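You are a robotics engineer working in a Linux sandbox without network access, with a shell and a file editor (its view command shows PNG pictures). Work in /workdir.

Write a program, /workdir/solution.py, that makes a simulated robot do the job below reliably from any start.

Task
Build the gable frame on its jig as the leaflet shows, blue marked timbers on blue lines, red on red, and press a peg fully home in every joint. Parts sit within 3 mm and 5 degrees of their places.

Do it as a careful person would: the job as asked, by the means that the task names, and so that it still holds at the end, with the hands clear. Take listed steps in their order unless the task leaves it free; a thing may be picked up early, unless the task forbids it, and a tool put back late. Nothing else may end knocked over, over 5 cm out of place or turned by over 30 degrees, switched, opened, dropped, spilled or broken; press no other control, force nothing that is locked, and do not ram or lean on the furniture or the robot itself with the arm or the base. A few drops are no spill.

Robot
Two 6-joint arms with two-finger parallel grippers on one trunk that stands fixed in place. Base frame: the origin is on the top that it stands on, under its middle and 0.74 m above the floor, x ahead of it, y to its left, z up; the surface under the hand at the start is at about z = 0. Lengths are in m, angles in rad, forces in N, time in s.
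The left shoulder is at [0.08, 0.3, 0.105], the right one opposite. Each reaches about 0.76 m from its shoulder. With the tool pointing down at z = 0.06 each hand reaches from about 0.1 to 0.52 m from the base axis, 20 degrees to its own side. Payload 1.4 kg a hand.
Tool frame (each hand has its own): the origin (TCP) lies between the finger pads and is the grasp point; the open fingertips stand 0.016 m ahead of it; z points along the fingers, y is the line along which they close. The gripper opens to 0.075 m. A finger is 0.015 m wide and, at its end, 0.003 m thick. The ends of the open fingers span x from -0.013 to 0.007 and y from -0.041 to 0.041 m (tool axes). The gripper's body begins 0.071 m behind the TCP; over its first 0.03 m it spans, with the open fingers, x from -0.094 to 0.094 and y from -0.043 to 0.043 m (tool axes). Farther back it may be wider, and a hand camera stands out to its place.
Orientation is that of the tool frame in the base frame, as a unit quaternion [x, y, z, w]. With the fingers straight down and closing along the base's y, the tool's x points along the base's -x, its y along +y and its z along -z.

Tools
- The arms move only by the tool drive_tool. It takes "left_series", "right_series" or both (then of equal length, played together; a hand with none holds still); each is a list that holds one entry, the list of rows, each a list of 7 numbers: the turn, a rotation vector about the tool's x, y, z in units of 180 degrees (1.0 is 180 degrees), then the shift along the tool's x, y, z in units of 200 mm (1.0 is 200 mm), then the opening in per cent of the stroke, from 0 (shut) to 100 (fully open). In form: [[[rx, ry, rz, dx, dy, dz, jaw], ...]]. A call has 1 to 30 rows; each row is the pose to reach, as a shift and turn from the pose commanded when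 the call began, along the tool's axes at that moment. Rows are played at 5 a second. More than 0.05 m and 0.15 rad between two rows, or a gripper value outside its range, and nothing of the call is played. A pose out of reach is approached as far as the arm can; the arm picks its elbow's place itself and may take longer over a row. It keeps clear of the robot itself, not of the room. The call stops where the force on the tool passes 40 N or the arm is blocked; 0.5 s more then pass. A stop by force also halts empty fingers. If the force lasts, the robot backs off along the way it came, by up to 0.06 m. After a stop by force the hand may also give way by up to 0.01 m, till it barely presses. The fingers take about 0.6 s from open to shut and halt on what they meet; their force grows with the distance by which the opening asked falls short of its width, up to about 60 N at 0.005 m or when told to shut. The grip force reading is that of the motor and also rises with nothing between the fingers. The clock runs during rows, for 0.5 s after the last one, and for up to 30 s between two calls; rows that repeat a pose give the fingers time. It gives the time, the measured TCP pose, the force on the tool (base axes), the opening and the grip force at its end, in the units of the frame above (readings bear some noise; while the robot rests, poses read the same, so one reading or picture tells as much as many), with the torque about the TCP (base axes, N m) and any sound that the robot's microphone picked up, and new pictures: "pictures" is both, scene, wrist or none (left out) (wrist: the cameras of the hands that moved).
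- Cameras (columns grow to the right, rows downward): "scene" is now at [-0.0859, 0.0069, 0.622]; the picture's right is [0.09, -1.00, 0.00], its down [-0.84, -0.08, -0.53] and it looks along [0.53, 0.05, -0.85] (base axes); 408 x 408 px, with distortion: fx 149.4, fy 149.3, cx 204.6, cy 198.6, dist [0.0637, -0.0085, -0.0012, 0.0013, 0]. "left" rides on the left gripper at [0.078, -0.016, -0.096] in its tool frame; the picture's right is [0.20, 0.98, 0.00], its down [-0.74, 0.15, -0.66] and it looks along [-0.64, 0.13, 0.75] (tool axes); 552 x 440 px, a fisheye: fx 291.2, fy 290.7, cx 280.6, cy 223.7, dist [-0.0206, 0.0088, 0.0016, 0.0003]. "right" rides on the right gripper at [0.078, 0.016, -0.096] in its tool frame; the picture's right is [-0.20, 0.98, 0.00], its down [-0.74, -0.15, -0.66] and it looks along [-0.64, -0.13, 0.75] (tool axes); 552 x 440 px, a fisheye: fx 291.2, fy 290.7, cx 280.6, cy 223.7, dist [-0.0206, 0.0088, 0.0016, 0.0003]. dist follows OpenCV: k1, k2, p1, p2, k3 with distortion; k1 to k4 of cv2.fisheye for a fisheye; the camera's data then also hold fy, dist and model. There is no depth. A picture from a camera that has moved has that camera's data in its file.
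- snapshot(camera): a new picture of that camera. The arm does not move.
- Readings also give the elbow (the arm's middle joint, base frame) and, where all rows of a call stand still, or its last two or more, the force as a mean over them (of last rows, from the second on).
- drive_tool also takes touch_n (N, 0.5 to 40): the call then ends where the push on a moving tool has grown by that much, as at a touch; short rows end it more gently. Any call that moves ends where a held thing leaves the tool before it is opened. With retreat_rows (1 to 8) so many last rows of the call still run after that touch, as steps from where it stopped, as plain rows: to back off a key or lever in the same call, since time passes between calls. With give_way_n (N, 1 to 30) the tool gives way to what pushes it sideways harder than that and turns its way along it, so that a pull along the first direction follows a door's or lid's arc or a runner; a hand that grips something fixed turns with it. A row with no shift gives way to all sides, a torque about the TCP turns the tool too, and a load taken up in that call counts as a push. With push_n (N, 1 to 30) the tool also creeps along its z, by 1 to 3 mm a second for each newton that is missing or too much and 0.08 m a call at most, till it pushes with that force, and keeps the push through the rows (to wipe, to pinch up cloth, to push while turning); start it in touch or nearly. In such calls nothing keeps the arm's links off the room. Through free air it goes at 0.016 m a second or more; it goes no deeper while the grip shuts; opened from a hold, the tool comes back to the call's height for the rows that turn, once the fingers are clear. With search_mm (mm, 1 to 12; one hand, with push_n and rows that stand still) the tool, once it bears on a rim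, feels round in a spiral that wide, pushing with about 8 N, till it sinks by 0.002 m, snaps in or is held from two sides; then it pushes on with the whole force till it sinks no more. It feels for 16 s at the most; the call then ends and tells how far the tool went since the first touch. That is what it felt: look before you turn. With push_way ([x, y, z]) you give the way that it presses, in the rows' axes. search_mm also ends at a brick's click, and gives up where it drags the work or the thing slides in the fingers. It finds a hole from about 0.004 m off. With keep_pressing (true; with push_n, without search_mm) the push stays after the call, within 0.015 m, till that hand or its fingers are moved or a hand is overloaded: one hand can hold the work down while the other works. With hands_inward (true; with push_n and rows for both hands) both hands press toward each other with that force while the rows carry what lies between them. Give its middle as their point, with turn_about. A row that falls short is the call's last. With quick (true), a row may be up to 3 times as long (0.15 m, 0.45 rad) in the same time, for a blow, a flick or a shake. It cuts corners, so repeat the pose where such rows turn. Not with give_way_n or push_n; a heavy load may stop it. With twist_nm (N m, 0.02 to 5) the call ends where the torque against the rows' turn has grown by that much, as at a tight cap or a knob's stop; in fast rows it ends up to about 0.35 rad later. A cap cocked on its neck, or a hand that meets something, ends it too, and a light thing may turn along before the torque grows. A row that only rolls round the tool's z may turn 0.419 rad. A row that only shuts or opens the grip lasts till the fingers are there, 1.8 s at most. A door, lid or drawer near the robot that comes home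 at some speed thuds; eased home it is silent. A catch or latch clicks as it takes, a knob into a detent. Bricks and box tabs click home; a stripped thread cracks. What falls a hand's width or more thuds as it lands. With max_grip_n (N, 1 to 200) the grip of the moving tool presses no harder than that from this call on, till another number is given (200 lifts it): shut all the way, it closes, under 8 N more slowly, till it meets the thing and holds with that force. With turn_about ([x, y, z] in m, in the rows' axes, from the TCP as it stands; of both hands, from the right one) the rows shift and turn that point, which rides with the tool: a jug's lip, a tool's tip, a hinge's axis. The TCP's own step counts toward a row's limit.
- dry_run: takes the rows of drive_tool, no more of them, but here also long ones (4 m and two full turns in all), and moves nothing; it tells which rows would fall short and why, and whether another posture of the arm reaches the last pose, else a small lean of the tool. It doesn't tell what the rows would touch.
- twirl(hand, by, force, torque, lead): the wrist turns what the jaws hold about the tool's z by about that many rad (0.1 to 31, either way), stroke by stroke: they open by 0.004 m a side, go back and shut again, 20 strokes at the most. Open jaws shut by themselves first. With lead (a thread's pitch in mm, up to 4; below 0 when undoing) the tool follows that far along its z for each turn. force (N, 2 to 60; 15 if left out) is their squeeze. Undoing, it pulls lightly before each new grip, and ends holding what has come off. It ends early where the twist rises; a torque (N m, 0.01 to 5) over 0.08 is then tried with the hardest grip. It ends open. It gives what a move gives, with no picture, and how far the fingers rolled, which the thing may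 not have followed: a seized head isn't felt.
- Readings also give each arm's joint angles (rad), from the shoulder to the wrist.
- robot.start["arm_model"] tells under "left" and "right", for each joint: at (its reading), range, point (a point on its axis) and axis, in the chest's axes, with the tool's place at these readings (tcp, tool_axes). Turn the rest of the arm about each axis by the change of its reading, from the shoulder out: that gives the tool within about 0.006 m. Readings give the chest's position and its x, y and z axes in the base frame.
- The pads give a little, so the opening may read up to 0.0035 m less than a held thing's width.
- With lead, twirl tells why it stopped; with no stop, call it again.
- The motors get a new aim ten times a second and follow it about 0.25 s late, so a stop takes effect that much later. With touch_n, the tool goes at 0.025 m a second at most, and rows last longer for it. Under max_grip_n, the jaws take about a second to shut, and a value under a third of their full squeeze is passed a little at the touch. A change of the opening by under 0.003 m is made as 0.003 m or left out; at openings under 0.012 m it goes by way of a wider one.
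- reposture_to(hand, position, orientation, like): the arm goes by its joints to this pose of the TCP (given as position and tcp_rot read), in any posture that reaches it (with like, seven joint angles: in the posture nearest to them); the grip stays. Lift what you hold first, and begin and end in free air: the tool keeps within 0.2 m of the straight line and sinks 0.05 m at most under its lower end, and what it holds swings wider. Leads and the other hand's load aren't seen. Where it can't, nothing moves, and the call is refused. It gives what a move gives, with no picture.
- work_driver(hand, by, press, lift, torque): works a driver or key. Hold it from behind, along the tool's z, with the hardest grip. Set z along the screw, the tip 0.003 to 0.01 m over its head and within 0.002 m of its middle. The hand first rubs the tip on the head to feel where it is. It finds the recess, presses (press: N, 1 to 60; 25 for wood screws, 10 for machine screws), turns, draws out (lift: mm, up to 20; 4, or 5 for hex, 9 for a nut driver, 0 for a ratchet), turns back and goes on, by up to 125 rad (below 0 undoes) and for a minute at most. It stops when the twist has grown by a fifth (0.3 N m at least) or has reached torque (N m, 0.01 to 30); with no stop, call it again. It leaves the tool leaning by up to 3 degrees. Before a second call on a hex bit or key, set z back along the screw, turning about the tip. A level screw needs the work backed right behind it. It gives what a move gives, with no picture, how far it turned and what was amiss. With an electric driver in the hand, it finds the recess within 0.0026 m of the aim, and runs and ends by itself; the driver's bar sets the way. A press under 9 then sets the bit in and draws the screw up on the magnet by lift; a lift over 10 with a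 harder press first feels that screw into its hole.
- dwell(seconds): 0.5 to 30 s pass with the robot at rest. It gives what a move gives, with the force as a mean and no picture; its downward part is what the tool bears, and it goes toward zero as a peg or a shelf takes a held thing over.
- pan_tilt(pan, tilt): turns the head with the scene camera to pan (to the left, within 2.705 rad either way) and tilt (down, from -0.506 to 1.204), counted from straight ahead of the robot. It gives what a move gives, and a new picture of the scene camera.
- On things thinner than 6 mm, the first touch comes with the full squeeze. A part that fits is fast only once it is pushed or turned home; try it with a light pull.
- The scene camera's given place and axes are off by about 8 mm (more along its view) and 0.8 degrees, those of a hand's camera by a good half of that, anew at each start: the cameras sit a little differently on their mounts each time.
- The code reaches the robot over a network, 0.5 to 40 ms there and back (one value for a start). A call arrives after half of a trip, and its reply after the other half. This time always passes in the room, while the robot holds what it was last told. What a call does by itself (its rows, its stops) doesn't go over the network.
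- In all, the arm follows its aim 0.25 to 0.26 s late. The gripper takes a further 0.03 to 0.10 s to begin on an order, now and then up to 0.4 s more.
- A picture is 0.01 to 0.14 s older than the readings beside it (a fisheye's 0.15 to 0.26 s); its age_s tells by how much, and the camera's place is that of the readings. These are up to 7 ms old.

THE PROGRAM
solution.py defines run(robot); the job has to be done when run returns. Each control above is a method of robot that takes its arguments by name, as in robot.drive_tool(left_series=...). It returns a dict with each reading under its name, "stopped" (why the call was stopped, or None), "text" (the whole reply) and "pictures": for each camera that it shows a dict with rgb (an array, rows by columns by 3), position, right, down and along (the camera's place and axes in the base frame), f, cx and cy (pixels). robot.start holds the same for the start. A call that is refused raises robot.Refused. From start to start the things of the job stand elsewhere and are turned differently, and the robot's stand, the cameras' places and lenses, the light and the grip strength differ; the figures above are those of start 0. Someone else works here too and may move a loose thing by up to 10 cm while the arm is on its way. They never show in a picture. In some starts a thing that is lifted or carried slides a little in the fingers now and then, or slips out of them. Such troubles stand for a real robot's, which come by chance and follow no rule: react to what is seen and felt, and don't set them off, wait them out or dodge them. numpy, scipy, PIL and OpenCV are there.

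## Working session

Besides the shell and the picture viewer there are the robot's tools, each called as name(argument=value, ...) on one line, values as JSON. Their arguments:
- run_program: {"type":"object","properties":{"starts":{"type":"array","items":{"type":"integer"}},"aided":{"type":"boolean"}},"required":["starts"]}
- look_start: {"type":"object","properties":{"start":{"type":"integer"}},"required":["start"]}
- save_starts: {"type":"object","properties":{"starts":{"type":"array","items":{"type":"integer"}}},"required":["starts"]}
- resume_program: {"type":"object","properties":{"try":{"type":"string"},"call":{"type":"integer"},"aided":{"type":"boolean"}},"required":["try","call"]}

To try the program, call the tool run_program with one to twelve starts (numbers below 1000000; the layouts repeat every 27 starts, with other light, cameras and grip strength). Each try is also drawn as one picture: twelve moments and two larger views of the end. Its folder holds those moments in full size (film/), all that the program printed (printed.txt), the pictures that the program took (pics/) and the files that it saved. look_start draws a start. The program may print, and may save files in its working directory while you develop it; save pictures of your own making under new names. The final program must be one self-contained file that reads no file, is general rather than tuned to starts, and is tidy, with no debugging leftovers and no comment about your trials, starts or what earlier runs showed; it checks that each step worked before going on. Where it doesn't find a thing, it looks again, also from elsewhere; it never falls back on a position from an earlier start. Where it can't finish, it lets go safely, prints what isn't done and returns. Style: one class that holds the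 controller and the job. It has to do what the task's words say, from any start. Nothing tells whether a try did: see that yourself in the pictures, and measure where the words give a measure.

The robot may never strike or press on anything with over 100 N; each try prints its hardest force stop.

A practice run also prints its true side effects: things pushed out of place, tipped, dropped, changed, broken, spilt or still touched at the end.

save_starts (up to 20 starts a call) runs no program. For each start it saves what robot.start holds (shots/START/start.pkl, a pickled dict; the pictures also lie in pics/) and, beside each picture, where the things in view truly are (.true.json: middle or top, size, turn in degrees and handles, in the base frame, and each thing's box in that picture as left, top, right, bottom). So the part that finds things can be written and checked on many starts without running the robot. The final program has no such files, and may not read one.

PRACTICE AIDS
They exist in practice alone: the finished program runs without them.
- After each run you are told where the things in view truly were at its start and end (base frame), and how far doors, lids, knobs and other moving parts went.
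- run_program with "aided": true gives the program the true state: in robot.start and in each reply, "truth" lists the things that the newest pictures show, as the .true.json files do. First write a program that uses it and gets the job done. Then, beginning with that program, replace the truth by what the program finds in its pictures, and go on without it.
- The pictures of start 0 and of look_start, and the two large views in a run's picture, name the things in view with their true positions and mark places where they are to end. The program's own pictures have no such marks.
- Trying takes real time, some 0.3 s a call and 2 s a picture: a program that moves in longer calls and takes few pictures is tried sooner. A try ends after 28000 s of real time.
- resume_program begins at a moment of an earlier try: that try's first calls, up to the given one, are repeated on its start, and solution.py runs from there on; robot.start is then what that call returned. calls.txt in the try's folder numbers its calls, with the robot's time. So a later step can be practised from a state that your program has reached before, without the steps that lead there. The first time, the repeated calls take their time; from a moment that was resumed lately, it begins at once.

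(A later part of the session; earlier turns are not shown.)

```bash
cd /workdir; cat src/a_geometry.py src/b_parts.py
```

```text
"""Builds the timber gable frame on its jig and presses a peg into every joint.

Both arms are first calibrated against the lines on the jig. Every timber and peg is then found
with the hand cameras, measured again in the hand, and steered to its place by sight.
Poses are 4x4 matrices in the base frame; twists are (rotation vector, shift) about a pivot.
"""
import contextlib
import itertools
from types import SimpleNamespace

import cv2
import numpy as np
from scipy.spatial.transform import Rotation

MM = 0.001
X, Y, Z = 0, 1, 2


# ---------------------------------------------------------------------------------- geometry

def spin(axis, angle):
    """Turn about one of the coordinate axes; takes arrays of angles too."""
    angle = np.asarray(angle, float)
    pose = np.zeros(angle.shape + (4, 4)) + np.eye(4)
    i, j = (axis + 1) % 3, (axis + 2) % 3
    pose[..., i, i] = pose[..., j, j] = np.cos(angle)
    pose[..., j, i], pose[..., i, j] = np.sin(angle), -np.sin(angle)
    return pose


def shift(x=0.0, y=0.0, z=0.0):
    """Pure shift; takes arrays too."""
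    step = np.stack(np.broadcast_arrays(x, y, z), -1)
    pose = np.zeros(step.shape[:-1] + (4, 4)) + np.eye(4)
    pose[..., :3, 3] = step
    return pose


def place(pose):
    return pose[..., :3, 3]


def heading(pose):
    return np.arctan2(pose[..., 1, 0], pose[..., 0, 0])


def level(pose, z):
    """The pose laid flat at height z."""
    return shift(pose[..., 0, 3], pose[..., 1, 3], z) @ spin(Z, heading(pose))


def apply(pose, points):
    return points @ np.swapaxes(pose[..., :3, :3], -1, -2) + pose[..., None, :3, 3]


def motion(twist, pivot):
    """The rigid motion that a twist about the pivot stands for."""
    twist = np.asarray(twist, float)
    pose = np.zeros(twist.shape[:-1] + (4, 4)) + np.eye(4)
    pose[..., :3, :3] = Rotation.from_rotvec(twist[..., :3]).as_matrix()
    pose[..., :3, 3] = pivot - pose[..., :3, :3] @ pivot + twist[..., 3:]
    return pose


def twist_between(start, end):
    """The twist about the start's origin that leads to the end."""
    turn = Rotation.from_matrix(end[..., :3, :3] @ np.swapaxes(start[..., :3, :3], -1, -2))
    return np.concatenate([turn.as_rotvec(), place(end) - place(start)], -1)


def norm(vectors):
    return np.linalg.norm(vectors, axis=-1)


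def unit(vectors):
    return vectors / (norm(vectors)[..., None] + 1e-12)


def spread(turns, shifts, frame=np.eye(4)):
    """Covariance of a twist from its standard deviations along the axes of a frame."""
    axes = np.kron(np.eye(2), frame[:3, :3])
    return axes @ np.diag(np.square(np.r_[turns, shifts])) @ axes.T


def around(corners, z, count=12):
    """Points at height z on the sides of a polygon, so many on each."""
    shares = np.linspace(0, 1, count, endpoint=False)[:, None, None]
    ring = (corners + (np.roll(corners, -1, 0) - corners) * shares).swapaxes(0, 1).reshape(-1, 2)
    return np.c_[ring, np.full(len(ring), z)]


def outside(corners, points):
    """About how far points lie outside a convex polygon, seen from above; negative within it."""
    along = unit(np.roll(corners, -1, 0) - corners)
    normals = np.c_[along[:, 1], -along[:, 0]]
    return (points[..., :2] @ normals.T - (corners * normals).sum(1)).max(-1)


def grid(*axes):
    """All combinations of the values, as one flat array for each axis."""
    return np.reshape(np.meshgrid(*axes, indexing="ij"), (len(axes), -1))


def eased(length):
    """Shares of a way that is so many full steps long, with a soft start and a softer end."""
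    count = int(np.ceil(length + min(1.5 * length, 2.2) + 1e-6))
    steps = np.minimum(1, np.minimum(0.5 * np.arange(1, count + 1), 0.15 * 2.0**np.arange(count)[::-1]))
    return np.cumsum(steps) / steps.sum()


inv = np.linalg.inv


# -------------------------------------------------------------------------------------- arms

SIDE = {"left": 1, "right": -1}
LOWER = np.array([-2.5, -1.53, 0.5, -1.5359, -1.5359, -2.059])  # the elbow is never let straight
UPPER = np.array([2.5, 2.05, 3.05, 1.5359, 1.5359, 2.059])
JOINT_AXES = (Z, Y, Y, Y, Z, Z)
SHOULDER, UPPER_ARM, FOREARM, ELBOW_RISE, WRIST = 0.02, 0.264, 0.245, 0.06, 0.074
FLANGE = shift(0.044, 0, 0.1663)
STROKE, FINGERTIP = 0.075, 0.016
STIFFNESS = np.array([80, 80, 80, 10, 10, 10])  # of the joints' servos (N m per rad)
DOWN = spin(Y, np.pi)
# Sections of a finger in the tool frame (mm): z, from x, to x, thickness.
FINGER = ((16, -8, 6, 3), (-8, -18, 7, 9), (-50, -47, 8, 31), (-66, -58, 8, 31))


def arm_base(hand):
    return np.array([0.06, 0.3 * SIDE[hand], 0.105])


def body_gap(points):
    """Least distance of each set of points from the head's pole and the arms' feet."""
    feet = [norm(points[..., :2] - arm_base(hand)[:2]) - 0.06 for hand in SIDE]
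    return np.minimum.reduce([norm(points[..., :2]) - 0.075, *feet]).min(-1)


def links(hand, q):
    """The frames of the six joints and of the tool."""
    q = np.moveaxis(q, -1, 0)
    steps = (shift(*arm_base(hand)) @ spin(Z, q[0]),
             shift(SHOULDER) @ spin(Y, q[1]),
             shift(z=UPPER_ARM) @ spin(Y, q[2] - np.pi / 2),
             shift(FOREARM, 0, ELBOW_RISE) @ spin(Y, q[3]),
             shift(WRIST) @ spin(Z, q[4]),
             spin(Y, np.pi / 2) @ spin(Z, q[5]),
             FLANGE)
    return list(itertools.accumulate(steps, np.matmul))


def forward(hand, q):
    return links(hand, q)[-1]


def inverse(hand, tool):
    """Joint angles for a tool pose; NaN where the arm is too short."""
    wrist = place(tool @ inv(FLANGE)) - arm_base(hand)
    yaw = np.arctan2(wrist[..., 1], wrist[..., 0])
    local = spin(Z, -yaw) @ tool
    bend = np.arcsin(np.clip(local[..., 1, 2], -1, 1))
    pitch = np.arctan2(-local[..., 2, 2], local[..., 0, 2])
    out = norm(wrist[..., :2]) - SHOULDER - WRIST * np.cos(pitch)
    up = wrist[..., 2] + WRIST * np.sin(pitch)
    span, fore = np.hypot(out, up), np.hypot(FOREARM, ELBOW_RISE)
    with np.errstate(invalid="ignore"):
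        lift = np.arctan2(out, up) - np.arccos((UPPER_ARM**2 + span**2 - fore**2) / (2 * UPPER_ARM * span))
        elbow = np.arccos((span**2 - UPPER_ARM**2 - fore**2) / (2 * UPPER_ARM * fore))
    elbow = elbow + np.arctan2(ELBOW_RISE, FOREARM)
    roll = heading(spin(Y, -np.pi / 2) @ spin(Z, -bend) @ spin(Y, -pitch) @ local)
    return np.stack([yaw, lift, elbow, pitch - lift - elbow + np.pi / 2, bend, roll], -1)


def slack(q):
    """How far the joints are from their limits; negative where the pose is out of reach."""
    return np.nan_to_num(np.minimum(q - LOWER, UPPER - q).min(-1), nan=-1.0)


def jacobian(hand, q, pivot):
    """Twist about the pivot for each joint, as columns."""
    frames = links(hand, q)
    axes = np.stack([frame[..., :3, axis] for frame, axis in zip(frames, JOINT_AXES)], -2)
    levers = pivot[..., None, :] - np.stack([place(frame) for frame in frames[:6]], -2)
    return np.swapaxes(np.concatenate([axes, np.cross(axes, levers)], -1), -1, -2)


def strain(hand, q, point, force):
    """How far the aims must lie beyond the joints for a point of the tool to press with this force."""
    return force @ jacobian(hand, q, apply(forward(hand, q), point[None])[0])[3:] / STIFFNESS


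def gravity_torque(hand, q):
    """Rough torque of the arm's own weight on each joint, which makes the links sag."""
    frames = links(hand, q)
    torque = 0.0
    for last, centre, mass in ((1, (0, 0, 0.13), 1.4), (2, (0.12, 0, 0.03), 1.0),
                               (3, (0.05, 0, 0), 0.7), (5, (0, 0, 0.07), 0.75)):
        lift = jacobian(hand, q, place(frames[last] @ shift(*centre)))[..., 5, :]
        torque = torque - 9.81 * mass * lift * (np.arange(6) <= last)
    return torque


def upright(hand, position, pitch=0.0, roll=0.0, lean=0.0):
    """A tool pose that points down, then is pitched away from its arm, leaned and rolled."""
    position = np.asarray(position, float)
    out = position - arm_base(hand)
    return (shift(*np.moveaxis(position, -1, 0)) @ spin(Z, np.arctan2(out[..., 1], out[..., 0]))
            @ spin(Y, -np.asarray(pitch)) @ spin(X, lean) @ DOWN @ spin(Z, roll))


def finger_points(openings):
    """Close-set points on the fingers at these openings, and a few on the body, in the tool frame."""
    z, x0, x1, thick = (np.interp([16, 12, 8, 3, -2, -8, -15, -23, -34], [s[0] for s in FINGER[::-1]], column) * MM
                        for column in np.transpose(FINGER[::-1]))
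    points = [np.stack(np.broadcast_arrays(np.linspace(x0, x1, 6), side * (opening / 2 + out * thick), z), -1)
              for opening in openings for side in (-1, 1) for out in (0, 1)]
    return np.vstack([np.reshape(points, (-1, 3)), gripper_solids(0)[0]])


def gripper_solids(opening):
    """The fingers and the gripper's body in the tool frame, each as two rings of points."""
    def ring(z, x0, x1, y0, y1):
        return around(np.array([(x0, y0), (x1, y0), (x1, y1), (x0, y1)]) * MM, z * MM, 3)

    solids = [np.vstack([ring(-66, -94, 14, -48, 48), ring(-110, -94, 14, -48, 48)])]
    for side in (-1, 1):
        rings = [ring(z, x0, x1, side * opening / MM / 2, side * (opening / MM / 2 + thick))
                 for z, x0, x1, thick in FINGER]
        solids += [np.vstack(pair) for pair in zip(rings, rings[1:])]
    return solids


# ------------------------------------------------------------------------------ jig and parts
# The jig's frame lies on its top face in the middle of the tie beam, with x toward the apex and
# y toward the blue side. A timber's frame lies in the middle of its top face, x along it.
# A peg's frame lies on its axis where the head meets the shank, with z toward the tip.

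HALF, HEIGHT = 11 * MM, 20 * MM
HOLE_RADIUS, NOTCH_PLAY, MARK_HALF = 4.05 * MM, 0.25 * MM, (11 * MM, 9 * MM)
HEAD, SHANK, HEAD_RADIUS, SHANK_RADIUS, TIP_RADIUS = np.array([17, 18, 6.5, 4, 2.6]) * MM
BOARD = np.array([[-153, -204], [185, -204], [185, 204], [-153, 204]]) * MM
BOARD_TOP, PIN_RADIUS, PIN_HEIGHT = 12 * MM, 5 * MM, 8 * MM
PINS = np.array([(x, side * y) for side in (1, -1)
                 for x, y in ((0, 191), (-17, 135), (17, 75), (-121, 88), (-121, 122))]) * MM
RED, WHITE, BLUE, WOOD, OAK = range(5)

# In the leaflet's order: middle (mm) and heading (degrees) on the jig, length along the centre
# line (mm), slant of the two ends, colour, and place of the mark (mm).
TIMBERS = {
    "tie beam": ((0, 0), 90, 370, (0, 0), WHITE, None),
    "blue post": ((-62, 105), 0, 146, (0, 0), BLUE, -51.5),
    "red post": ((-62, -105), 0, 146, (0, 0), RED, -51.5),
    "blue brace": ((-32.5, 72.5), -45, 123, (1, -1), BLUE, 0),
    "red brace": ((-32.5, -72.5), 45, 123, (-1, 1), RED, 0),
    "blue rafter": ((62.3, 87.7), -45, 270, (0, 0), BLUE, -35),
    "red rafter": ((62.3, -87.7), 45, 270, (0, 0), RED, -35),
    "collar beam": ((72, 0), 90, 187.1, (-1, 1), WHITE, None),
}
# Lower timber, upper timber, and the place of the peg on the jig (mm).
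JOINTS = [("blue rafter", "red rafter", (150, 0))] + [
    (lower.format(colour), upper.format(colour), (x, side * y))
    for lower, upper, x, y in (("{} rafter", "collar beam", 72, 78), ("tie beam", "{} rafter", 0, 150),
                               ("tie beam", "{} post", 0, 105), ("tie beam", "{} brace", 0, 40),
                               ("{} post", "{} brace", -65, 105))
    for colour, side in (("red", -1), ("blue", 1))]


def trace(corners, z, channel, skip=()):
    """Edge points round a polygon, as rows of place, direction and picture channel.

    The brighter side of an edge lies to the left of its direction."""
    rows = []
    for i, (a, b) in enumerate(zip(corners, np.roll(corners, -1, 0))):
        length = norm(b - a)
        count = int(length / (5 * MM if length > 35 * MM else 3 * MM))
        if i not in skip:
            rows += [[*(a + unit(b - a) * at), z, *unit(b - a), 0, channel]
                     for at in np.linspace(3 * MM, length - 3 * MM, count * (count > 2))]
    return np.array(rows).reshape(-1, 7)


def rim(centre, count=16):
    """Edge points round a peg hole."""
    angle = np.arange(count) * 2 * np.pi / count
    out = np.stack([np.cos(angle), np.sin(angle), 0 * angle], -1)
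    return np.c_[centre + HOLE_RADIUS * out, np.cross(out, [0, 0, 1]), np.full(count, WOOD)]


def moved(pose, edges):
    return np.c_[apply(pose, edges[:, :3]), edges[:, 3:6] @ pose[:3, :3].T, edges[:, 6]]


def strip(start, end):
    """Corners of a stretch of timber between two cuts, each given as place and slant."""
    return np.array([(at + slant * y, y) for (at, slant), y in
                     ((start, -HALF), (end, -HALF), (end, HALF), (start, HALF))])


def flat_thing(name, outline, height, faces, holes, colour=WHITE, mark=None):
    """A timber or the peg block: its top faces, holes and mark give the edges that a camera sees."""
    holes = np.array(holes)
    edges = [trace(face, 0, WOOD) for face in faces] + [rim(hole) for hole in holes]
    keys = [(WHITE, hole) for hole in holes]
    if mark is not None:
        corners = np.array([(-1, -1), (-1, 1), (1, 1), (1, -1)]) * MARK_HALF + (mark, 0)
        edges = [part[np.abs(part[:, 0] - mark) > MARK_HALF[0] + 2 * MM] for part in edges]
        edges.append(trace(corners, 0.25 * MM, WOOD, skip=(1, 3)))
        keys.append((colour, np.array([mark, 0, 0])))
    return SimpleNamespace(name=name, outline=outline, height=height, faces=faces, holes=holes, keys=keys,
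                           edges=np.vstack(edges), pose=None, last_seen=None, seated=False)


def block_model():
    outline = np.array([(-1, -1), (1, -1), (1, 1), (-1, 1)]) * (107.5 * MM, 35 * MM)
    holes = [(x * MM, y * MM, 0) for x in range(-90, 91, 36) for y in (-18, 18)]
    return flat_thing("peg block", outline, 26 * MM, [outline], holes)


def timber_model(name):
    """A timber with its notches, its seat on the jig, and the timber that it meets at each hole."""
    middle, angle, length, slants, colour, mark = TIMBERS[name]
    seat = shift(*np.multiply(middle, MM), HEIGHT) @ spin(Z, np.radians(angle))
    ends = [(-length * MM / 2, slants[0]), (length * MM / 2, slants[1])]
    holes, cuts, mates = [], list(ends), []
    for lower, upper, at in JOINTS:
        if name in (lower, upper):
            along = (inv(seat) @ [*np.multiply(at, MM), 0, 1])[0]
            holes.append((along, 0, -HEIGHT / 2 if name == lower else 0))
            mates.append(upper if name == lower else lower)
            if name == lower:
                cross = np.radians(TIMBERS[upper][1] - angle)
                reach = (HALF + NOTCH_PLAY) / abs(np.sin(cross))
                cuts += [(min(along + way * reach, ends[1][0]), 1 / np.tan(cross)) for way in (-1, 1)]
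    cuts.sort()
    faces = [strip(a, b) for a, b in zip(cuts[::2], cuts[1::2]) if b[0] - a[0] > MM]
    timber = flat_thing(name, strip(*ends), HEIGHT, faces, holes, colour, mark if mark is None else mark * MM)
    timber.seat, timber.mates, timber.colour, timber.length = seat, mates, colour, length * MM
    return timber


def jig_lines(timbers):
    """Points on the outlines that are drawn on the jig, away from their crossings."""
    parts = [moved(t.seat @ shift(z=-HEIGHT), trace(t.outline, 0, t.colour)) for t in timbers]
    gaps = [[np.abs(outside(other.outline, apply(inv(other.seat), part[:, :3]))) > 4 * MM
             for other in timbers if other is not timber] for part, timber in zip(parts, timbers)]
    return np.vstack([part[np.all(gap, 0)] for part, gap in zip(parts, gaps)])


def peg_outline():
    """Edge points of a peg's silhouette as rows of place and direction: across, in depth, and along the peg."""
    rows = [(side * radius, 0, z * MM, 0, 0, side) for side in (1, -1)
            for radius, stations in ((HEAD_RADIUS, range(-14, 0, 3)), (SHANK_RADIUS, range(5, 15, 3))) for z in stations]
    for z, radius, way, angles in ((-HEAD, HEAD_RADIUS, -1, (-0.8, -0.4, 0, 0.4, 0.8)),
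                                   (0, HEAD_RADIUS, 1, (-1, 1)), (SHANK, TIP_RADIUS, 1, (-0.6, 0, 0.6))):
        rows += [(radius * np.sin(a), way * radius * np.cos(a), z, -way * np.cos(a), np.sin(a), 0) for a in angles]
    return np.array(rows)


PEG_OUTLINE, PEG_STATIONS = peg_outline(), np.linspace(-HEAD, SHANK - 2 * MM, 12)


def new_peg(pose, score):
    return SimpleNamespace(name="peg", pose=pose, score=score, seated=False)


def spine(pose):
    """Points along a peg's axis, from the head to the tip."""
    return apply(pose, np.outer(PEG_STATIONS, [0, 0, 1]))


def overlap(pose, other):
    """Whether two pegs at these poses would take up the same room, seen from above."""
    return norm(spine(pose)[:, None, :2] - spine(other)[:, :2]).min() < 6 * MM


def resting(relief, x, y, yaw, tilt):
    """Poses of a peg that lies on the relief with its tip toward the heading yaw, and down by tilt."""
    poses = shift(x, y) @ spin(Z, yaw) @ spin(Y, np.pi / 2 + np.asarray(tilt))
    axis = spine(poses)
    radii = np.where(PEG_STATIONS < 2 * MM, HEAD_RADIUS, SHANK_RADIUS) * np.cos(tilt)[..., None]
    return shift(z=(height(relief, axis) + radii - axis[..., 2]).max(-1)) @ poses


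def cell(points):
    """Column and row in a relief, which is a map of heights over the table at a millimetre a cell."""
    return np.clip(np.round(points[..., :2] / MM + (150, 800)).astype(np.int32), 0, (999, 1599))


def height(relief, points):
    column, row = np.moveaxis(cell(points), -1, 0)
    return relief[row, column] * MM


def solids(thing, pose):
    """The thing as prisms, each given by the ring of points round either of its ends."""
    if thing.name != "peg":
        return [apply(pose, np.vstack([around(thing.outline, z) for z in (0, -thing.height)]))]
    ring = rim(0, 8)[:, :3] / HOLE_RADIUS
    return [apply(pose, np.vstack([radius * ring, radius * ring + (0, 0, end)]))
            for radius, end in ((HEAD_RADIUS, -HEAD), (SHANK_RADIUS, SHANK))]
```

```bash
cd /workdir; cat src/c_vision.py
```

```text
# ------------------------------------------------------------------------------------ vision

def camera_pose(picture):
    pose = shift(*picture["position"])
    pose[:3, :3] = Rotation.from_matrix(np.transpose([picture[k] for k in ("right", "down", "along")])).as_matrix()
    return pose


def project(view, points):
    """Pixels of points of the base frame."""
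    lens, k = view.picture, view.picture["dist"]
    x, y, z = np.moveaxis((points - place(view.pose)) @ view.pose[:3, :3], -1, 0)
    if lens["model"] == "fisheye":
        radius = np.hypot(x, y) + 1e-12
        angle = np.minimum(np.arctan2(radius, z), 1.7)
        scale = angle * np.polyval([*k[::-1], 1], angle**2) / radius
    else:
        z = np.maximum(z, MM)
        scale = np.polyval([k[1], k[0], 1], np.minimum((x * x + y * y) / (z * z), 4)) / z
    return np.stack([lens["cx"] + lens["f"] * x * scale, lens["cy"] + lens["fy"] * y * scale], -1)


def unproject(view, pixels, z):
    """Where the rays of a hand camera's pixels meet the level z."""
    lens = view.picture
    flat = (np.asarray(pixels, float) - (lens["cx"], lens["cy"])) / (lens["f"], lens["fy"])
    angle = bent = norm(flat)[..., None]
    for _ in range(4):
        angle = bent / np.polyval([*lens["dist"][::-1], 1], angle**2)
    rays = np.concatenate([np.sin(angle) * unit(flat), np.cos(angle)], -1) @ view.pose[:3, :3].T
    return place(view.pose) + rays * (z - view.pose[2, 3]) / np.minimum(rays[..., 2:], -1e-3)


def sample(image, pixels):
    """Values of an image at any array of pixels; zero outside of it."""
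    count = pixels.size // 2
    flat = np.resize(pixels.astype(np.float32), (count // 1024 + 1, 1024, 2))
    values = cv2.remap(image, flat, None, cv2.INTER_LINEAR).reshape(-1, *image.shape[2:])
    return values[:count].reshape(pixels.shape[:-1] + image.shape[2:])


def blur(image, sigma):
    return cv2.GaussianBlur(image, (0, 0), sigma)


def channels(rgb):
    """One value for each kind of edge: red, white and blue lines, and pale wood."""
    red, green, blue = np.moveaxis(rgb, -1, 0)
    return np.stack([red, green, blue, (red + green) / 2])


def tints(rgb):
    """Red over green and green over blue, as logarithms."""
    return -np.diff(np.log(rgb + 4), axis=-1)


def oak_map(rgb, board_tint):
    """How much each pixel looks like a peg, from 0 to 1: redder than table and timbers, yellower than the jig."""
    redder, yellower = np.moveaxis(tints(blur(rgb.astype(np.float32), 0.8)) - np.float32(board_tint), -1, 0)
    return np.clip(np.minimum((redder - 0.38 * yellower + 0.115) / 0.13, (yellower - 0.3 * redder) / 0.1), 0, 1)


def colours(view, pixels):
    return sample(view.picture["rgb"].astype(np.float32), pixels)


def visible(view, points):
    return sample(view.free, project(view, points)) > 0


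def steepness(eye, points):
    """Sine of the angle at which the eye looks down on the points; zero where an arm's foot hides them."""
    rays = points - eye
    sines = -unit(rays)[..., 2]
    for foot in (arm_base(hand)[:2] for hand in SIDE):
        share = np.clip(((foot - eye[..., :2]) * unit(rays[..., :2])).sum(-1) / norm(rays[..., :2]), 0, 1)
        sines = sines * (norm(eye[..., :2] + share[..., None] * rays[..., :2] - foot) > 0.05)
    return sines


def line_maps(rgb):
    """How much each pixel looks like a thin red, white or blue line."""
    logs = blur(np.log(rgb.astype(np.float32) + 8), 0.8)
    red, green, blue = np.moveaxis(cv2.morphologyEx(logs, cv2.MORPH_TOPHAT, np.ones((9, 9), np.uint8)), -1, 0)
    return np.clip(np.dstack([2 * (red - 0.7 * blue - 0.08), (np.minimum(red, green) - 0.15) * (blue > 0.6 * red),
                              1.5 * (blue - red - 0.08)]), 0, 1)


def hide(view, free, prisms, margin=3):
    """A copy of the mask of free pixels, without what these prisms cover."""
    free = free.copy()
    for prism in prisms:
        top, bottom = np.split(np.round(project(view, prism)).astype(np.int32), 2)
        sides = np.stack([top, np.roll(top, -1, 0), np.roll(bottom, -1, 0), bottom], 1)
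        for polygon in (top, bottom, *sides):
            cv2.fillPoly(free, [polygon], 0)
        cv2.polylines(free, [top, bottom, *sides], True, 0, 2 * margin)
    return free


def find_edges(view, edges, radius):
    """Looks across each edge point for its edge: gives pixels, normals and contrasts."""
    pixels = project(view, edges[:, :3])
    along = unit(project(view, edges[:, :3] + MM * edges[:, 3:6]) - pixels)
    normal = np.c_[along[:, 1], -along[:, 0]]
    offsets = np.arange(-radius - 4, radius + 4.1, 0.5)
    grid = (pixels[:, None, None] + normal[:, None, None] * offsets[:, None, None]
            + along[:, None, None] * np.array([[-1.5], [0], [1.5]]))
    taps = np.arange(-8, 9) / 2
    ridge = (1 - (taps / 1.6)**2) * np.exp(-(taps / 1.6)**2 / 2)
    response = np.zeros((len(edges), len(offsets) - 16), np.float32)
    for channel in np.unique(edges[:, 6]).astype(int):
        rows = edges[:, 6] == channel
        kernel = ridge - ridge.mean() if channel < WOOD else taps * np.exp(-taps**2 / 1.5)
        if channel == OAK:
            profiles = [sample(view.oak, grid[rows]).mean(2) / 2]
        else:
            values = channels(colours(view, grid[rows]).mean(2))
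            profiles = [values[channel] / (values[channel].max(1, keepdims=True) + 10)]
            if channel == WOOD:  # before white paper, wood is the darker one
                profiles.append(-np.maximum(values[BLUE] - 100, 0) / 400)
        response[rows] = np.max([cv2.filter2D(profile, -1, kernel[None] / kernel[kernel > 0].sum())
                                 for profile in profiles], 0)[:, 8:-8]
    offsets = offsets[9:-9]
    before, middle, after = response[:, :-2], response[:, 1:-1], response[:, 2:]
    peaks = middle * (middle >= before) * (middle >= after)
    best = np.arange(len(edges)), (peaks * np.exp(-(offsets / radius)**2)).argmax(1)
    fine = (before[best] - after[best]) / np.minimum(before[best] - 2 * middle[best] + after[best], -1e-6) / 4
    return pixels + normal * (offsets[best[1]] + np.clip(fine, -0.5, 0.5))[:, None], normal, peaks[best]


def fit_edges(view, edges, free, pivot, cov, radii=(8, 4, 2.5, 2.5)):
    """Moves a set of edge points onto their edges in the picture, within a prior covariance.

    Gives the motion, its covariance, and the number and the share of the visible points that fit."""
    twist, prior = np.zeros(6), inv(cov)
    fit = SimpleNamespace(motion=np.eye(4), cov=cov, count=0, share=0.0)
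    for radius in radii:
        pixels = project(view, apply(fit.motion, edges[:, :3]))
        seen = edges[sample(free, pixels) > 0]
        if len(seen) < 6:
            return SimpleNamespace(motion=np.eye(4), cov=cov, count=0, share=0.0)
        found, normal, contrast = find_edges(view, moved(fit.motion, seen), radius)
        for _ in range(4):
            points = apply(fit.motion, seen[:, :3])
            nudged = project(view, points + np.vstack([np.zeros(3), 1e-5 * np.eye(3)])[:, None])
            miss, *rest = ((found - nudged) * normal).sum(-1)
            slope = (miss - rest).T / 1e-5
            rows = np.c_[np.cross(points - pivot - twist[3:], slope), slope]
            weight = np.clip(contrast / 0.08 - 0.5, 0, 1) / (1 + (miss / (radius / 5))**2)
            fit.cov = inv(rows.T @ (rows * weight[:, None]) + prior)
            twist = twist + fit.cov @ (rows.T @ (weight * miss) - prior @ twist)
            fit.motion = motion(twist, pivot)
        fit.count = int(((contrast > 0.06) & (np.abs(miss) < 1.0)).sum())
        fit.share = fit.count / len(seen)
    return fit


def search_lines(view, lines, cov, rng):
    """Coarse search for the motion about the camera that puts the jig's lines onto the picture's."""
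    maps, pivot, lines = line_maps(view.picture["rgb"]) * view.free[..., None], place(view.pose), lines[::2]
    root = np.linalg.cholesky(cov)
    twists, scale = 1.2 * rng.normal(size=(5000, 6)) @ root.T, 0.4
    for sigma in (5, 4, 4, 3, 3, 2, 2, 1.5):
        values = sample(blur(maps, sigma), project(view, apply(motion(twists, pivot), lines[:, :3])))
        score = np.sqrt(values[:, np.arange(len(lines)), lines[:, 6].astype(int)]).sum(1)
        best = twists[np.argsort(-score)[:40]]
        twists = np.vstack([best, np.repeat(best, 25, 0) + scale * rng.normal(size=(1000, 6)) @ root.T])
        scale *= 0.7
    return motion(twists[0], pivot)


def top_view(view, image, bounds, z, step):
    """The image as seen from above on the level z; rows run along x and columns along y."""
    (x0, x1), (y0, y1) = bounds
    xs, ys = np.meshgrid(np.arange(x0, x1, step), np.arange(y0, y1, step), indexing="ij")
    points = np.dstack([xs, ys, np.full_like(xs, z)])
    return sample(image, project(view, points)), points


def spot_jig(picture):
    """Rough place and heading of the jig: in the scene picture it is darker than all four sides round it."""
    step = 4 * MM
    view = SimpleNamespace(picture=picture, pose=camera_pose(picture))
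    shade, points = top_view(view, np.log(picture["rgb"][..., 1].astype(np.float32) + 8),
                             ((0.0, 0.9), (-0.5, 0.6)), BOARD_TOP, step)
    shade = np.clip(shade, *np.percentile(shade[20:150, 50:-50], (15, 55)))
    offsets = np.moveaxis(np.mgrid[-80:81, -80:81], 0, -1) * step
    found = []
    for angle in np.radians(np.arange(-20, 21, 2)):
        local = offsets @ spin(Z, angle)[:2, :2]
        beyond = np.dstack([BOARD.min(0) - local, local - BOARD.max(0)])
        depth, side = beyond.max(-1), beyond.argmax(-1)
        score = 0.0
        for nearest in (side == i for i in range(4)):
            inner, outer = nearest & (depth < 0) & (depth > -24 * MM), nearest & (depth > 0) & (depth < 16 * MM)
            score = score + np.sqrt(np.maximum(cv2.filter2D(shade, -1, outer / outer.sum() - inner / inner.sum()), 0))
        cell = np.unravel_index(score.argmax(), score.shape)
        found.append((score[cell], *points[cell][:2], angle))
    return np.array(max(found)[1:])


def summits(score, least, most, apart=9):
    """Cells of the highest local maxima of a map."""
    cells = np.argwhere((score > least) & (score >= cv2.dilate(score, np.ones((apart, apart), np.uint8))))
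    return tuple(cells[np.argsort(-score[tuple(cells.T)])[:most]].T)


def below(view, image, z):
    """The image from above on the level z, at a millimetre a cell, the cells' places, and which of them it shows."""
    reach = 1.7 * (view.pose[2, 3] - z) * np.array([-1, 1])
    values, points = top_view(view, image.astype(np.float32), place(view.pose)[:2, None] + reach, z, MM)
    return values, points, visible(view, points)


def find_keys(view):
    """Pixels of what looks like a hole in wood (under WHITE), a red mark or a blue mark."""
    rgb, points, shown = below(view, view.picture["rgb"], HEIGHT)
    shade = blur(np.log(channels(rgb)[WOOD] + 8), 1)
    ring = np.sort([np.roll(shade, np.round(1.5 * spot / MM).astype(int), (0, 1)) for spot in rim(0, 12)[:, :2]], 0)
    red, green, blue = np.moveaxis(blur(rgb, 5) + 8, -1, 0)
    scores = {WHITE: blur(ring[1] - blur(shade, 1.5), 1) * (green > 1.1 * blue),
              RED: (red - green) / (red + green) - 0.2, BLUE: (blue - red) / (blue + red) + 0.05}
    shown = cv2.erode(np.uint8(shown), np.ones((9, 9), np.uint8))
    return {kind: project(view, points[summits(score * shown, 0.15, 25)]) for kind, score in scores.items()}


def key_places(views, kind, z):
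    """The holes or marks of all views on the level z, each of them once."""
    points = np.vstack([unproject(view, view.keys[kind], z) for view in views])
    near = norm(points[:, None] - points) < 2.5 * MM
    return (near @ points / near.sum(1)[:, None])[~np.triu(near, 1).any(0)]


def exposed(view, thing, pose):
    """The thing's edge points at this pose, except those hidden in notches and those beside a sliver of a side face."""
    points, eye = thing.edges[:, :3], place(inv(pose) @ view.pose)
    passing = points + (eye - points) * (points[:, 2] / (points[:, 2] - eye[2]))[:, None]
    hidden = (np.min([outside(face, passing) for face in thing.faces], 0) < MM) & (points[:, 2] < 0)
    facing = (np.cross(thing.edges[:, 3:6], [0, 0, 1]) * unit(eye - points)).sum(1)
    side = facing * thing.height / norm(eye - points) * view.picture["f"]
    sliver = (side > 0.7) & (side < 5) & (outside(thing.outline, points) > -0.1 * MM)
    return moved(pose, thing.edges[~hidden & ~sliver])


def fit_thing(view, thing, pose, cov, pivot=None, **options):
    """Fits a thing to the picture; the evidence weighs the edge points that fit against those that do not."""
    edges = silhouette(view, pose) if thing.name == "peg" else exposed(view, thing, pose)
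    fit = fit_edges(view, edges, view.free, place(pose) if pivot is None else pivot, cov, **options)
    fit.pose = fit.motion @ pose
    fit.evidence = fit.count * (3 - 2 / max(fit.share, 0.01))
    return fit


def guess_poses(views, thing, ground):
    """Poses of a flat thing that put two of its holes or marks onto two in the pictures."""
    keys = [(key, key_places(views, kind, ground + thing.height + key[2])) for kind, key in thing.keys[::-1][:6]]
    poses = []
    for (a, starts), (b, ends) in itertools.combinations(keys, 2):
        spans = (ends - starts[:, None])[..., :2]
        i, j = np.nonzero(np.abs(norm(spans) - norm((b - a)[:2])) < 2.5 * MM + 0.02 * norm(b - a))
        turn = np.arctan2(*spans[i, j].T[::-1]) - np.arctan2(*(b - a)[1::-1])
        poses.append(shift(*((starts[i] + ends[j]) / 2).T) @ spin(Z, turn) @ shift(*-(a + b) / 2))
    return np.concatenate(poses)


def outline_score(view, thing, poses):
    """A quick count of the edge points that have the brighter side within, for each of many poses."""
    inward = 2 * MM * np.cross([0, 0, 1], thing.edges[::3, 3:6])
    pixels = project(view, np.stack([apply(poses, thing.edges[::3, :3] + way * inward) for way in (1, -1)]))
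    inner, outer = channels(colours(view, pixels))[WOOD] + 8
    return ((np.clip(np.log(inner / outer) / 0.15, -1, 1) - 0.5) * sample(view.free, pixels).all(0)).sum(1)


def well_marked(view, thing, pose):
    """Whether the thing's mark, if it is in view, has its colour."""
    kind, key = thing.keys[-1]
    point = apply(pose, key[None])
    if kind == WHITE or not visible(view, point)[0]:
        return True
    red, green, blue = colours(view, project(view, point))[0]
    return blue > 1.2 * red if kind == BLUE else red > 1.7 * green


def silhouette(view, poses):
    """The edge points of a peg's outline as the camera sees it, for one pose or many."""
    along, ray = poses[..., :3, 2], unit(place(poses) - place(view.pose))
    across = unit(np.cross(ray, along))
    depth = np.cross(across, along) * np.where((along * ray).sum(-1, keepdims=True) > 0, 1, -1)
    axes = np.stack([across, depth, along], -2)
    points = PEG_OUTLINE[:, :3] @ axes + place(poses)[..., None, :]
    return np.concatenate([points, PEG_OUTLINE[:, 3:] @ axes, np.full_like(points[..., :1], OAK)], -1)


def peg_score(view, poses, part=slice(None)):
    """How clearly the picture shows oak within a peg's outline and none round it, from -1 to 1."""
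    edges = silhouette(view, poses)[..., part, :]
    inward = 1.3 * MM * unit(np.cross(place(view.pose) - edges[..., :3], edges[..., 3:6]))
    pixels = project(view, np.stack([edges[..., :3] + inward, edges[..., :3] - inward]))
    inner, outer = sample(view.oak, pixels)
    shown = sample(view.free, pixels).all(0)
    return (np.tanh((inner - outer) / 0.4) * shown).sum(-1) / np.maximum(shown.sum(-1), 0.5 * shown.shape[-1])


def peg_spots(view):
    """Places of patches of oak that are seen steeply enough."""
    oak, points, shown = below(view, view.oak, 10 * MM)
    return points[summits(blur(oak * shown, 5) * (steepness(place(view.pose), points) > 0.55), 0.25, 20, 19)]


def search_peg(views, spot, relief, rng):
    """The score and the pose of the lying peg near a spot that best fits the views."""
    scale = np.array([6 * MM, 6 * MM, 0.5, 0.3])
    tries = np.r_[spot[:2], 0, 0] + scale * rng.normal(size=(1600, 4))
    tries[:, 2] = rng.uniform(-np.pi, np.pi, len(tries))
    uneven = np.ptp(height(relief, spot + 6 * rim(0)[:, :3])) > 0
    for _ in range(7):
        tries[:, 3] = np.clip(tries[:, 3], -0.8, 0.8) * (np.abs(tries[:, 3]) > 0.2) * uneven
        poses = resting(relief, *tries.T)
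        score = np.sort([peg_score(view, poses) for view in views], 0)[-3:].mean(0) - 0.05 * (tries[:, 3] != 0)
        order, scale = np.argsort(-score)[:25], 0.6 * scale
        tries = np.vstack([tries[order], np.repeat(tries[order], 12, 0) + scale * rng.normal(size=(300, 4))])
    return score[order[0]], poses[order[0]]
```

```bash
cd /workdir; cat src/d_control.py src/e_motion.py
```

```text
# -------------------------------------------------------------------------------- controller

DRAG = np.array([4, 12, 11, 7, 7, 6]) * MM  # how far each joint trails its aim (rad)
BACKLASH = 2 * MM  # how far a link trails its motor (rad)
JOINT_NOISE = 1.5 * MM  # what the calibration leaves unexplained in a joint (rad)
# Prior spread of an arm's calibration: joint offsets, sag per N m, camera mount, and the arm's stand.
ARM_PRIOR = np.r_[0.02, 0.02, 0.02, 0.05, 0.03, 0.05, np.full(6, 0.003),
                  np.repeat([0.006, 0.003], 3), 0.008, 0.012, 0.005, 0.005, 0.003, 0.002]
JIG_PRIOR = np.array([0.025, 0.02, 0.05])
# Where the tool stands for the calibration: x, y toward the arm's own side and z over the jig, roll and lean.
CALIBRATION_POSES = [(0.0, 0.04, 0.15, 0.0, 0.0), (0.02, 0.12, 0.08, 0.8, 0.25), (-0.04, 0.08, 0.1, 1.7, 0.0),
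                     (-0.06, -0.08, 0.08, 0.7, -0.3), (0.02, -0.1, 0.1, -0.3, 0.0), (0.11, 0.03, 0.07, -0.9, 0.2),
                     (0.02, 0.08, 0.12, -1.7, -0.2), (-0.06, 0.13, 0.07, -0.8, 0.0)]
APPROACH = 0.05  # how high over a thing the straight way down to it begins
TIMBER_OPENING, SEAT_OPENING = 0.034, 0.027  # of the fingers, to pick a timber and to leave it in its seat
PEG_ROOM = 0.012  # how much wider than a peg the fingers open to pick it
HANDOVER = np.array([0.55, 0.22, 2.02, 0.98, 0.81, 1.51])  # the right arm's joints as it holds out a peg
TRAVEL_FLOOR = 0.055  # nothing on the table or the jig reaches this high


class Trouble(Exception):
    """A step did not go as planned."""


class GableBuilder:
    """Holds the controller of both arms and does the job with it."""

    def __init__(self, robot):
        self.robot = robot
        self.reply = robot.start
        self.rng = np.random.default_rng(0)
        self.timbers = {name: timber_model(name) for name in TIMBERS}
        self.block, self.pegs, self.failed_grips = block_model(), [], []
        self.lines = jig_lines(list(self.timbers.values()))
        self.arms = [self.new_arm(hand, 3 + len(ARM_PRIOR) * i) for i, hand in enumerate(SIDE)]
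        self.left, self.right = self.arms
        self.guess = np.r_[spot_jig(robot.start["pictures"]["scene"]), 0 * ARM_PRIOR, 0 * ARM_PRIOR]
        self.prior = np.diag(np.r_[JIG_PRIOR, ARM_PRIOR, ARM_PRIOR]**2)
        self.calibration, self.calibration_cov = self.guess.copy(), self.prior
        self.sightings = []

    def new_arm(self, hand, first):
        tool = self.read_pose(hand)
        q, picture = inverse(hand, tool), self.reply["pictures"][hand]
        return SimpleNamespace(hand=hand, q=q, want=q, aim=q, way=np.zeros(6), synced=False, opening=STROKE,
                               width=STROKE, held=None, grip=None, unknowns=slice(first, first + len(ARM_PRIOR)),
                               lens=picture, mount=inv(tool) @ camera_pose(picture), board_tints=[])

    def read_pose(self, hand):
        pose = shift(*self.reply[hand + "_position"])
        pose[:3, :3] = Rotation.from_quat(self.reply[hand + "_tcp_rot"]).as_matrix()
        return pose

    # ---- the calibrated model

    @property
    def jig(self):
        return shift(*self.calibration[:2], BOARD_TOP) @ spin(Z, self.calibration[2])

    def bias(self, arm, q):
        """True joint angles less the read ones."""
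        offsets, sag, _, _ = np.split(self.calibration[arm.unknowns], 4)
        return offsets + sag * gravity_torque(arm.hand, q)

    def stand(self, arm):
        """How the whole arm stands off its nominal pose."""
        return motion(self.calibration[arm.unknowns][18:], arm_base(arm.hand))

    def joints(self, arm, tool):
        """The joint readings at which the tool truly has this pose."""
        q = inverse(arm.hand, inv(self.stand(arm)) @ tool)
        return q - self.bias(arm, q - self.calibration[arm.unknowns][:6])

    def link_angles(self, arm):
        return arm.q + BACKLASH * np.clip((arm.q - arm.aim) / DRAG, -1, 1)

    def tool(self, arm, q=None):
        """The tool's true pose, now or at these joint readings."""
        q = self.link_angles(arm) if q is None else q
        return self.stand(arm) @ forward(arm.hand, q + self.bias(arm, q))

    def mount(self, arm):
        """The camera's true pose in the tool frame."""
        return motion(self.calibration[arm.unknowns][12:18], place(arm.mount)) @ arm.mount

    def camera_model(self, arm, q):
        """The camera's pose, its slope against the calibration, and its noise, relative to the jig."""
        tool = self.tool(arm, q)
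        camera = tool @ self.mount(arm)
        joints = jacobian(arm.hand, q + self.bias(arm, q), place(camera))
        slope = np.zeros((6, len(self.calibration)))
        stand = np.eye(6)
        stand[3:, :3] = np.cross(np.eye(3), place(camera) - arm_base(arm.hand)).T
        slope[:, arm.unknowns] = np.c_[joints, joints * gravity_torque(arm.hand, q),
                                       np.kron(np.eye(2), tool[:3, :3]), stand]
        slope[3:5, :2] = -np.eye(2)
        slope[:, 2] = -np.r_[0, 0, 1, np.cross([0, 0, 1], place(camera) - place(self.jig))]
        return camera, slope, JOINT_NOISE**2 * joints @ joints.T + spread([5e-4] * 3, [2e-4] * 3)

    def refit(self):
        """Fits the jig's pose and both arms' errors to all sightings of the jig."""
        for _ in range(4):
            information = inv(self.prior)
            pull = information @ (self.guess - self.calibration)
            for arm, q, seen, cov in self.sightings:
                camera, slope, noise = self.camera_model(arm, q)
                miss, weight = twist_between(camera, self.jig @ seen), inv(cov + noise)
                information += slope.T @ weight @ slope
                pull += slope.T @ weight @ miss
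            self.calibration_cov = inv(information)
            self.calibration = self.calibration + self.calibration_cov @ pull

    # ---- seeing

    def make_view(self, arm, picture):
        """A picture with the camera's pose, the doubt in that pose, and the pixels that the gripper leaves free."""
        pose, slope, noise = self.camera_model(arm, self.link_angles(arm))
        view = SimpleNamespace(picture=picture, pose=pose, arm=arm, keys=None,
                               cov=slope @ self.calibration_cov @ slope.T + noise)
        view.free = self.free_pixels(view, self.view_tool(view), arm.width)
        view.oak = oak_map(picture["rgb"], np.percentile(arm.board_tints, 60, 0)) if arm.board_tints else None
        return view

    @staticmethod
    def free_pixels(view, tool, opening):
        rows, columns = np.indices(view.picture["rgb"].shape[:2])
        inside = np.hypot(columns - view.picture["cx"], rows - view.picture["cy"]) < 295
        return hide(view, np.pad(inside[6:-6, 6:-6], 6).astype(np.uint8),
                    [apply(tool, solid) for solid in gripper_solids(opening)])

    def view_tool(self, view):
        return view.pose @ inv(self.mount(view.arm))

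    def sight_jig(self, view):
        """Adds a view of the bare jig to the calibration; tells whether the jig was seen."""
        lines = moved(self.jig, self.lines)
        if len(self.sightings) < 3 or np.trace(view.cov[:3, :3]) > 0.008**2:
            view.pose = inv(search_lines(view, lines, view.cov, self.rng)) @ view.pose
        fit = fit_edges(view, lines, view.free, place(view.pose), spread([0.02] * 3, [0.005] * 3), (6, 4, 2.5, 2.5))
        view.pose = inv(fit.motion) @ view.pose
        if fit.count < 80 or fit.share < 0.6:
            return False
        self.sightings.append((view.arm, self.link_angles(view.arm), inv(self.jig) @ view.pose, fit.cov))
        self.refit()
        bare = apply(self.jig, np.c_[self.rng.uniform(BOARD[0], BOARD[2], (300, 2)), np.zeros(300)])
        bare = bare[visible(view, bare) & (steepness(place(view.pose), bare) > 0.7)]
        view.arm.board_tints += list(tints(sample(blur(np.float32(view.picture["rgb"]), 1), project(view, bare))))
        return True

    # ---- what is in the way

    def hull(self, arm, opening=None):
        """Points on the gripper, its camera and what it holds, in the tool frame."""
        parts = [solid[::3] for solid in gripper_solids(arm.opening if opening is None else opening)]
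        parts += [] if arm.held is None else [solid[::2] for solid in solids(arm.held, arm.grip)]
        return np.vstack(parts + [place(arm.mount) + 0.015 * np.r_[np.eye(3), -np.eye(3)]])

    def room(self, points):
        """Least distance of each set of points from the leaflet and the robot's body."""
        x, y, z = np.moveaxis(apply(inv(self.jig), points), -1, 0)
        leaflet = np.maximum.reduce([0.9 * (0.197 + 0.42 * z - x), np.abs(y) - 0.225, z - 0.28])
        return np.minimum(leaflet.min(-1), body_gap(points))

    def relief(self, things):
        """Heights in whole millimetres of the jig, its pins and these things."""
        ring = rim(0, 8)[:, :3] * PIN_RADIUS / HOLE_RADIUS
        prisms = [apply(self.jig, np.c_[BOARD, np.zeros(4)])]
        prisms += [apply(self.jig, ring + (*pin, PIN_HEIGHT)) for pin in PINS]
        prisms += [prism for thing in things if thing.pose is not None for prism in solids(thing, thing.pose)]
        relief = np.zeros((1600, 1000), np.uint8)
        for prism in sorted(prisms, key=lambda points: points[:, 2].max()):
            cv2.fillConvexPoly(relief, cv2.convexHull(cell(prism)), round(prism[:, 2].max() / MM))
        return relief

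    def things(self, but=None):
        return [thing for thing in (*self.timbers.values(), self.block, *self.pegs) if thing is not but]

    def reachable(self, arm, tools, hull, margin=0.05):
        """Whether the arm reaches these tool poses with room round the hull."""
        return (slack(self.joints(arm, tools)) > margin) & (self.room(apply(tools, hull)) > 5 * MM)

    # ---- moving

    def take(self, reply):
        self.reply = reply
        for arm in self.arms:
            arm.q, arm.width = inverse(arm.hand, self.read_pose(arm.hand)), reply[arm.hand + "_grip_width"]

    def resync(self, arm):
        """Commands the pose that the arm has, so that its commanded pose is known again."""
        q = np.clip(arm.q, LOWER + 0.01, UPPER - 0.01)
        pose = forward(arm.hand, q)
        self.take(self.robot.reposture_to(hand=arm.hand, position=place(pose).tolist(),
                                          orientation=Rotation.from_matrix(pose[:3, :3]).as_quat().tolist()))
        arm.want, arm.aim, arm.way, arm.synced = q, q, np.zeros(6), True

    def drive(self, arm, aims, hold=0, look=False, **options):
        """Plays joint aims as rows of the tool; with look it gives the view at the end."""
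        rows = [arm.aim]
        for aim in np.clip(aims, LOWER + 0.003, UPPER - 0.003):
            step = twist_between(*forward(arm.hand, np.array([rows[-1], aim])))
            count = int(max(norm(step[:3]) / 0.14, norm(step[3:]) / 0.045)) + 1
            rows += list(np.linspace(rows[-1], aim, count + 1)[1:])
        rows = np.array(rows[1:] + rows[-1:] * (hold + look))
        for first in range(0, len(rows), 30):
            part = rows[first:first + 30]
            steps = inv(forward(arm.hand, arm.aim)) @ forward(arm.hand, part)
            series = np.c_[Rotation.from_matrix(steps[:, :3, :3]).as_rotvec() / np.pi, place(steps) / 0.2,
                           np.full(len(part), 100 * arm.opening / STROKE)]
            pictures = "wrist" if look and first + 30 >= len(rows) else "none"
            self.take(self.robot.drive_tool(**{arm.hand + "_series": [series.tolist()]}, pictures=pictures, **options))
            arm.aim = part[-1]
            arm.synced = not self.reply["stopped"] and "out of reach" not in self.reply["text"]
            missing = norm(place(forward(arm.hand, arm.q)) - place(forward(arm.hand, arm.want)))
            if self.reply["stopped"] or not arm.synced and missing > 0.012:
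                raise Trouble(f"the {arm.hand} arm stopped short ({self.reply['stopped'] or 'out of reach'})")
        return self.make_view(arm, self.reply["pictures"][arm.hand]) if look else None

    def follow(self, arm, path, push=None, **options):
        """Leads the joints along a path; each aim runs ahead by what friction holds the joint back.

        A push is a point of the tool and the force with which it is to bear down by the end of the path."""
        aims = []
        for row, q in enumerate(path, 1):
            arm.way = np.where(np.abs(q - arm.want) > 2e-4, np.sign(q - arm.want), arm.way)
            arm.want = q
            aims.append(q + DRAG * arm.way)
            if push:
                aims[-1] += strain(arm.hand, q, push[0], [0, 0, -push[1] * min(1.5 * row / len(path), 1)])
        return self.drive(arm, aims, **options)

    def wiggle(self, arm, point, rocking, sideways, down, **options):
        """Bears down on a point of the tool while a sideways force circles, and rocks with the leading side low.

        Rocking maps a level axis to the turn about it."""
        self.ready(arm)
        rows, tool = np.arange(1, 30), self.tool(arm, arm.q)
        ways = spin(Z, rows * np.pi / 3)[:, :3, 0] * np.sin(rows * np.pi / 29)[:, None]**0.6
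        turns = motion(np.c_[np.cross([0, 0, 1], ways) @ rocking, 0 * ways], apply(tool, point[None])[0])
        aims = self.joints(arm, turns @ tool) + strain(arm.hand, arm.q, point, sideways * ways - (0, 0, down))
        arm.want, arm.way = arm.q, np.zeros(6)
        return self.drive(arm, np.where(np.isnan(aims), arm.q, aims), **options)

    def ready(self, arm):
        if not arm.synced:
            self.resync(arm)

    def move(self, arm, tool, pace=0.02, **options):
        """Takes the tool to a pose in a straight line, by at most pace a row."""
        self.ready(arm)
        start = self.tool(arm, arm.want)
        twist = twist_between(start, tool)
        shares = eased(max(norm(twist[3:]), norm(twist[:3]) / 3) / pace)
        path = self.joints(arm, motion(shares[:, None] * twist, place(start)) @ start)
        if slack(path).min() < -0.03:
            raise Trouble(f"the {arm.hand} arm does not reach there")
        return self.follow(arm, path, **options)

    def steer(self, arm, view, tool, **options):
        """Takes the tool to a pose from where the view shows it; a joint that goes on its way keeps its lag."""
        self.ready(arm)
        q = self.link_angles(arm)
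        goal = self.joints(arm, tool @ inv(self.view_tool(view)) @ self.tool(arm))
        arm.want = np.where((goal - q) * arm.way < -MM, q, arm.want)
        if slack(goal) < -0.03:
            raise Trouble(f"the {arm.hand} arm does not reach there")
        return self.move(arm, self.tool(arm, goal + arm.want - q), **options)

    def ease(self, arm, **options):
        """Lets the arm rest where it is, without pushing on anything."""
        self.ready(arm)
        start, arm.want, arm.way = arm.aim, arm.q, np.zeros(6)
        return self.drive(arm, np.linspace(start, arm.q, 4)[1:], **options)

    def rise(self, arm, height, **options):
        """Lifts the tool as straight up as the joints' limits allow."""
        self.ready(arm)
        path = [arm.want]
        for step in np.diff(eased(height / 0.015), prepend=0) * height:
            q = path[-1]
            slope = jacobian(arm.hand, q, place(forward(arm.hand, q))) * np.repeat([0.1, 1], 3)[:, None]
            stiffness = 1e-5 + 1e-6 / np.maximum(np.minimum(q - LOWER, UPPER - q) - 0.01, 1e-3)**3
            path.append(q + np.linalg.solve(slope.T @ slope + np.diag(stiffness), slope[5] * step))
        return self.follow(arm, path[1:], **options)

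    def travel(self, arm, tool, **options):
        """Takes the tool to a pose by the joints, in an arc over everything on the table."""
        self.ready(arm)
        hull, goal = self.hull(arm), self.joints(arm, tool)
        if slack(goal) < 0:
            raise Trouble(f"the {arm.hand} arm does not reach there")
        lacking = TRAVEL_FLOOR - apply(self.tool(arm, arm.want), hull)[:, 2].min()
        if lacking > 0.01:
            self.rise(arm, lacking)
        shares, routes = np.linspace(0, 1, 61)[:, None], []
        for back, fold, late in sorted(itertools.product((0, 0.06, 0.15, 0.3, 0.5), (0, 0.15, 0.4), (0, -1, 1)),
                                       key=lambda way: way[0] + way[1] + 0.2 * abs(way[2])):
            line = arm.want + (shares + late * (shares**2 - shares) * [-1, 0, 0, 0, 1, 1]) * (goal - arm.want)
            path = line + np.sin(np.pi * shares)**0.7 * [0, -back - fold, 1.4 * fold, 0.6 * back, 0, 0]
            path = np.clip(path, np.minimum(LOWER + 0.03, line), np.maximum(UPPER - 0.03, line))
            tools = self.tool(arm, path)
            points = apply(tools, hull)
            gaps = np.c_[points[..., 2].min(1) - TRAVEL_FLOOR, self.room(points) - 0.02]
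            routes.append(((np.minimum(gaps[[0, -1]].min(0), 0) - gaps).max(), path, tools))
            if routes[-1][0] < MM:
                break
        shortfall, path, tools = min(routes, key=lambda route: route[0])
        if shortfall > 0.018:
            raise Trouble(f"the {arm.hand} arm finds no free way")
        steps = twist_between(tools[:-1], tools[1:])
        rows = np.r_[0, np.cumsum(np.maximum(norm(steps[:, :3]) / 0.125, norm(steps[:, 3:]) / 0.04) + 1e-6)]
        marks = eased(rows[-1]) * rows[-1]
        return self.follow(arm, np.transpose([np.interp(marks, rows, angles) for angles in path.T]), **options)

    def look(self, arm):
        self.ready(arm)
        return self.drive(arm, [arm.aim], look=True)

    def set_opening(self, arm, opening, **options):
        self.ready(arm)
        arm.opening = float(np.clip(opening, 0, STROKE))
        return self.drive(arm, [arm.aim], hold=3, **options)

    def park(self, arm):
        """Takes an arm out of the other one's way."""
        spot = arm_base(arm.hand) + (0.27, 0.09 * SIDE[arm.hand], 0.02)
        if norm(place(self.tool(arm)) - spot) > 0.03:
            self.travel(arm, upright(arm.hand, spot, 0.15))

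    def other(self, arm):
        return self.right if arm is self.left else self.left

    # ---- calibration

    def calibrate(self, arm):
        """Looks at the jig's lines from varied postures until the arm's errors are known."""
        self.park(self.other(arm))
        side, seen = SIDE[arm.hand], 0
        for x, y, z, roll, lean in CALIBRATION_POSES + CALIBRATION_POSES[::-1]:
            spot = apply(self.jig, np.array([[x, side * y - 0.04 * (side < 0), z]]))[0]
            tools = upright(arm.hand, spot, np.arange(0, 1, 0.1), side * roll, side * lean)
            tools = tools[self.reachable(arm, tools, self.hull(arm), 0.1)]
            if len(tools):
                seen += self.sight_jig(self.travel(arm, tools[0], look=True))
            if seen == len(CALIBRATION_POSES):
                return
        if seen < 4:
            raise Trouble(f"the {arm.hand} camera does not find the jig")
```

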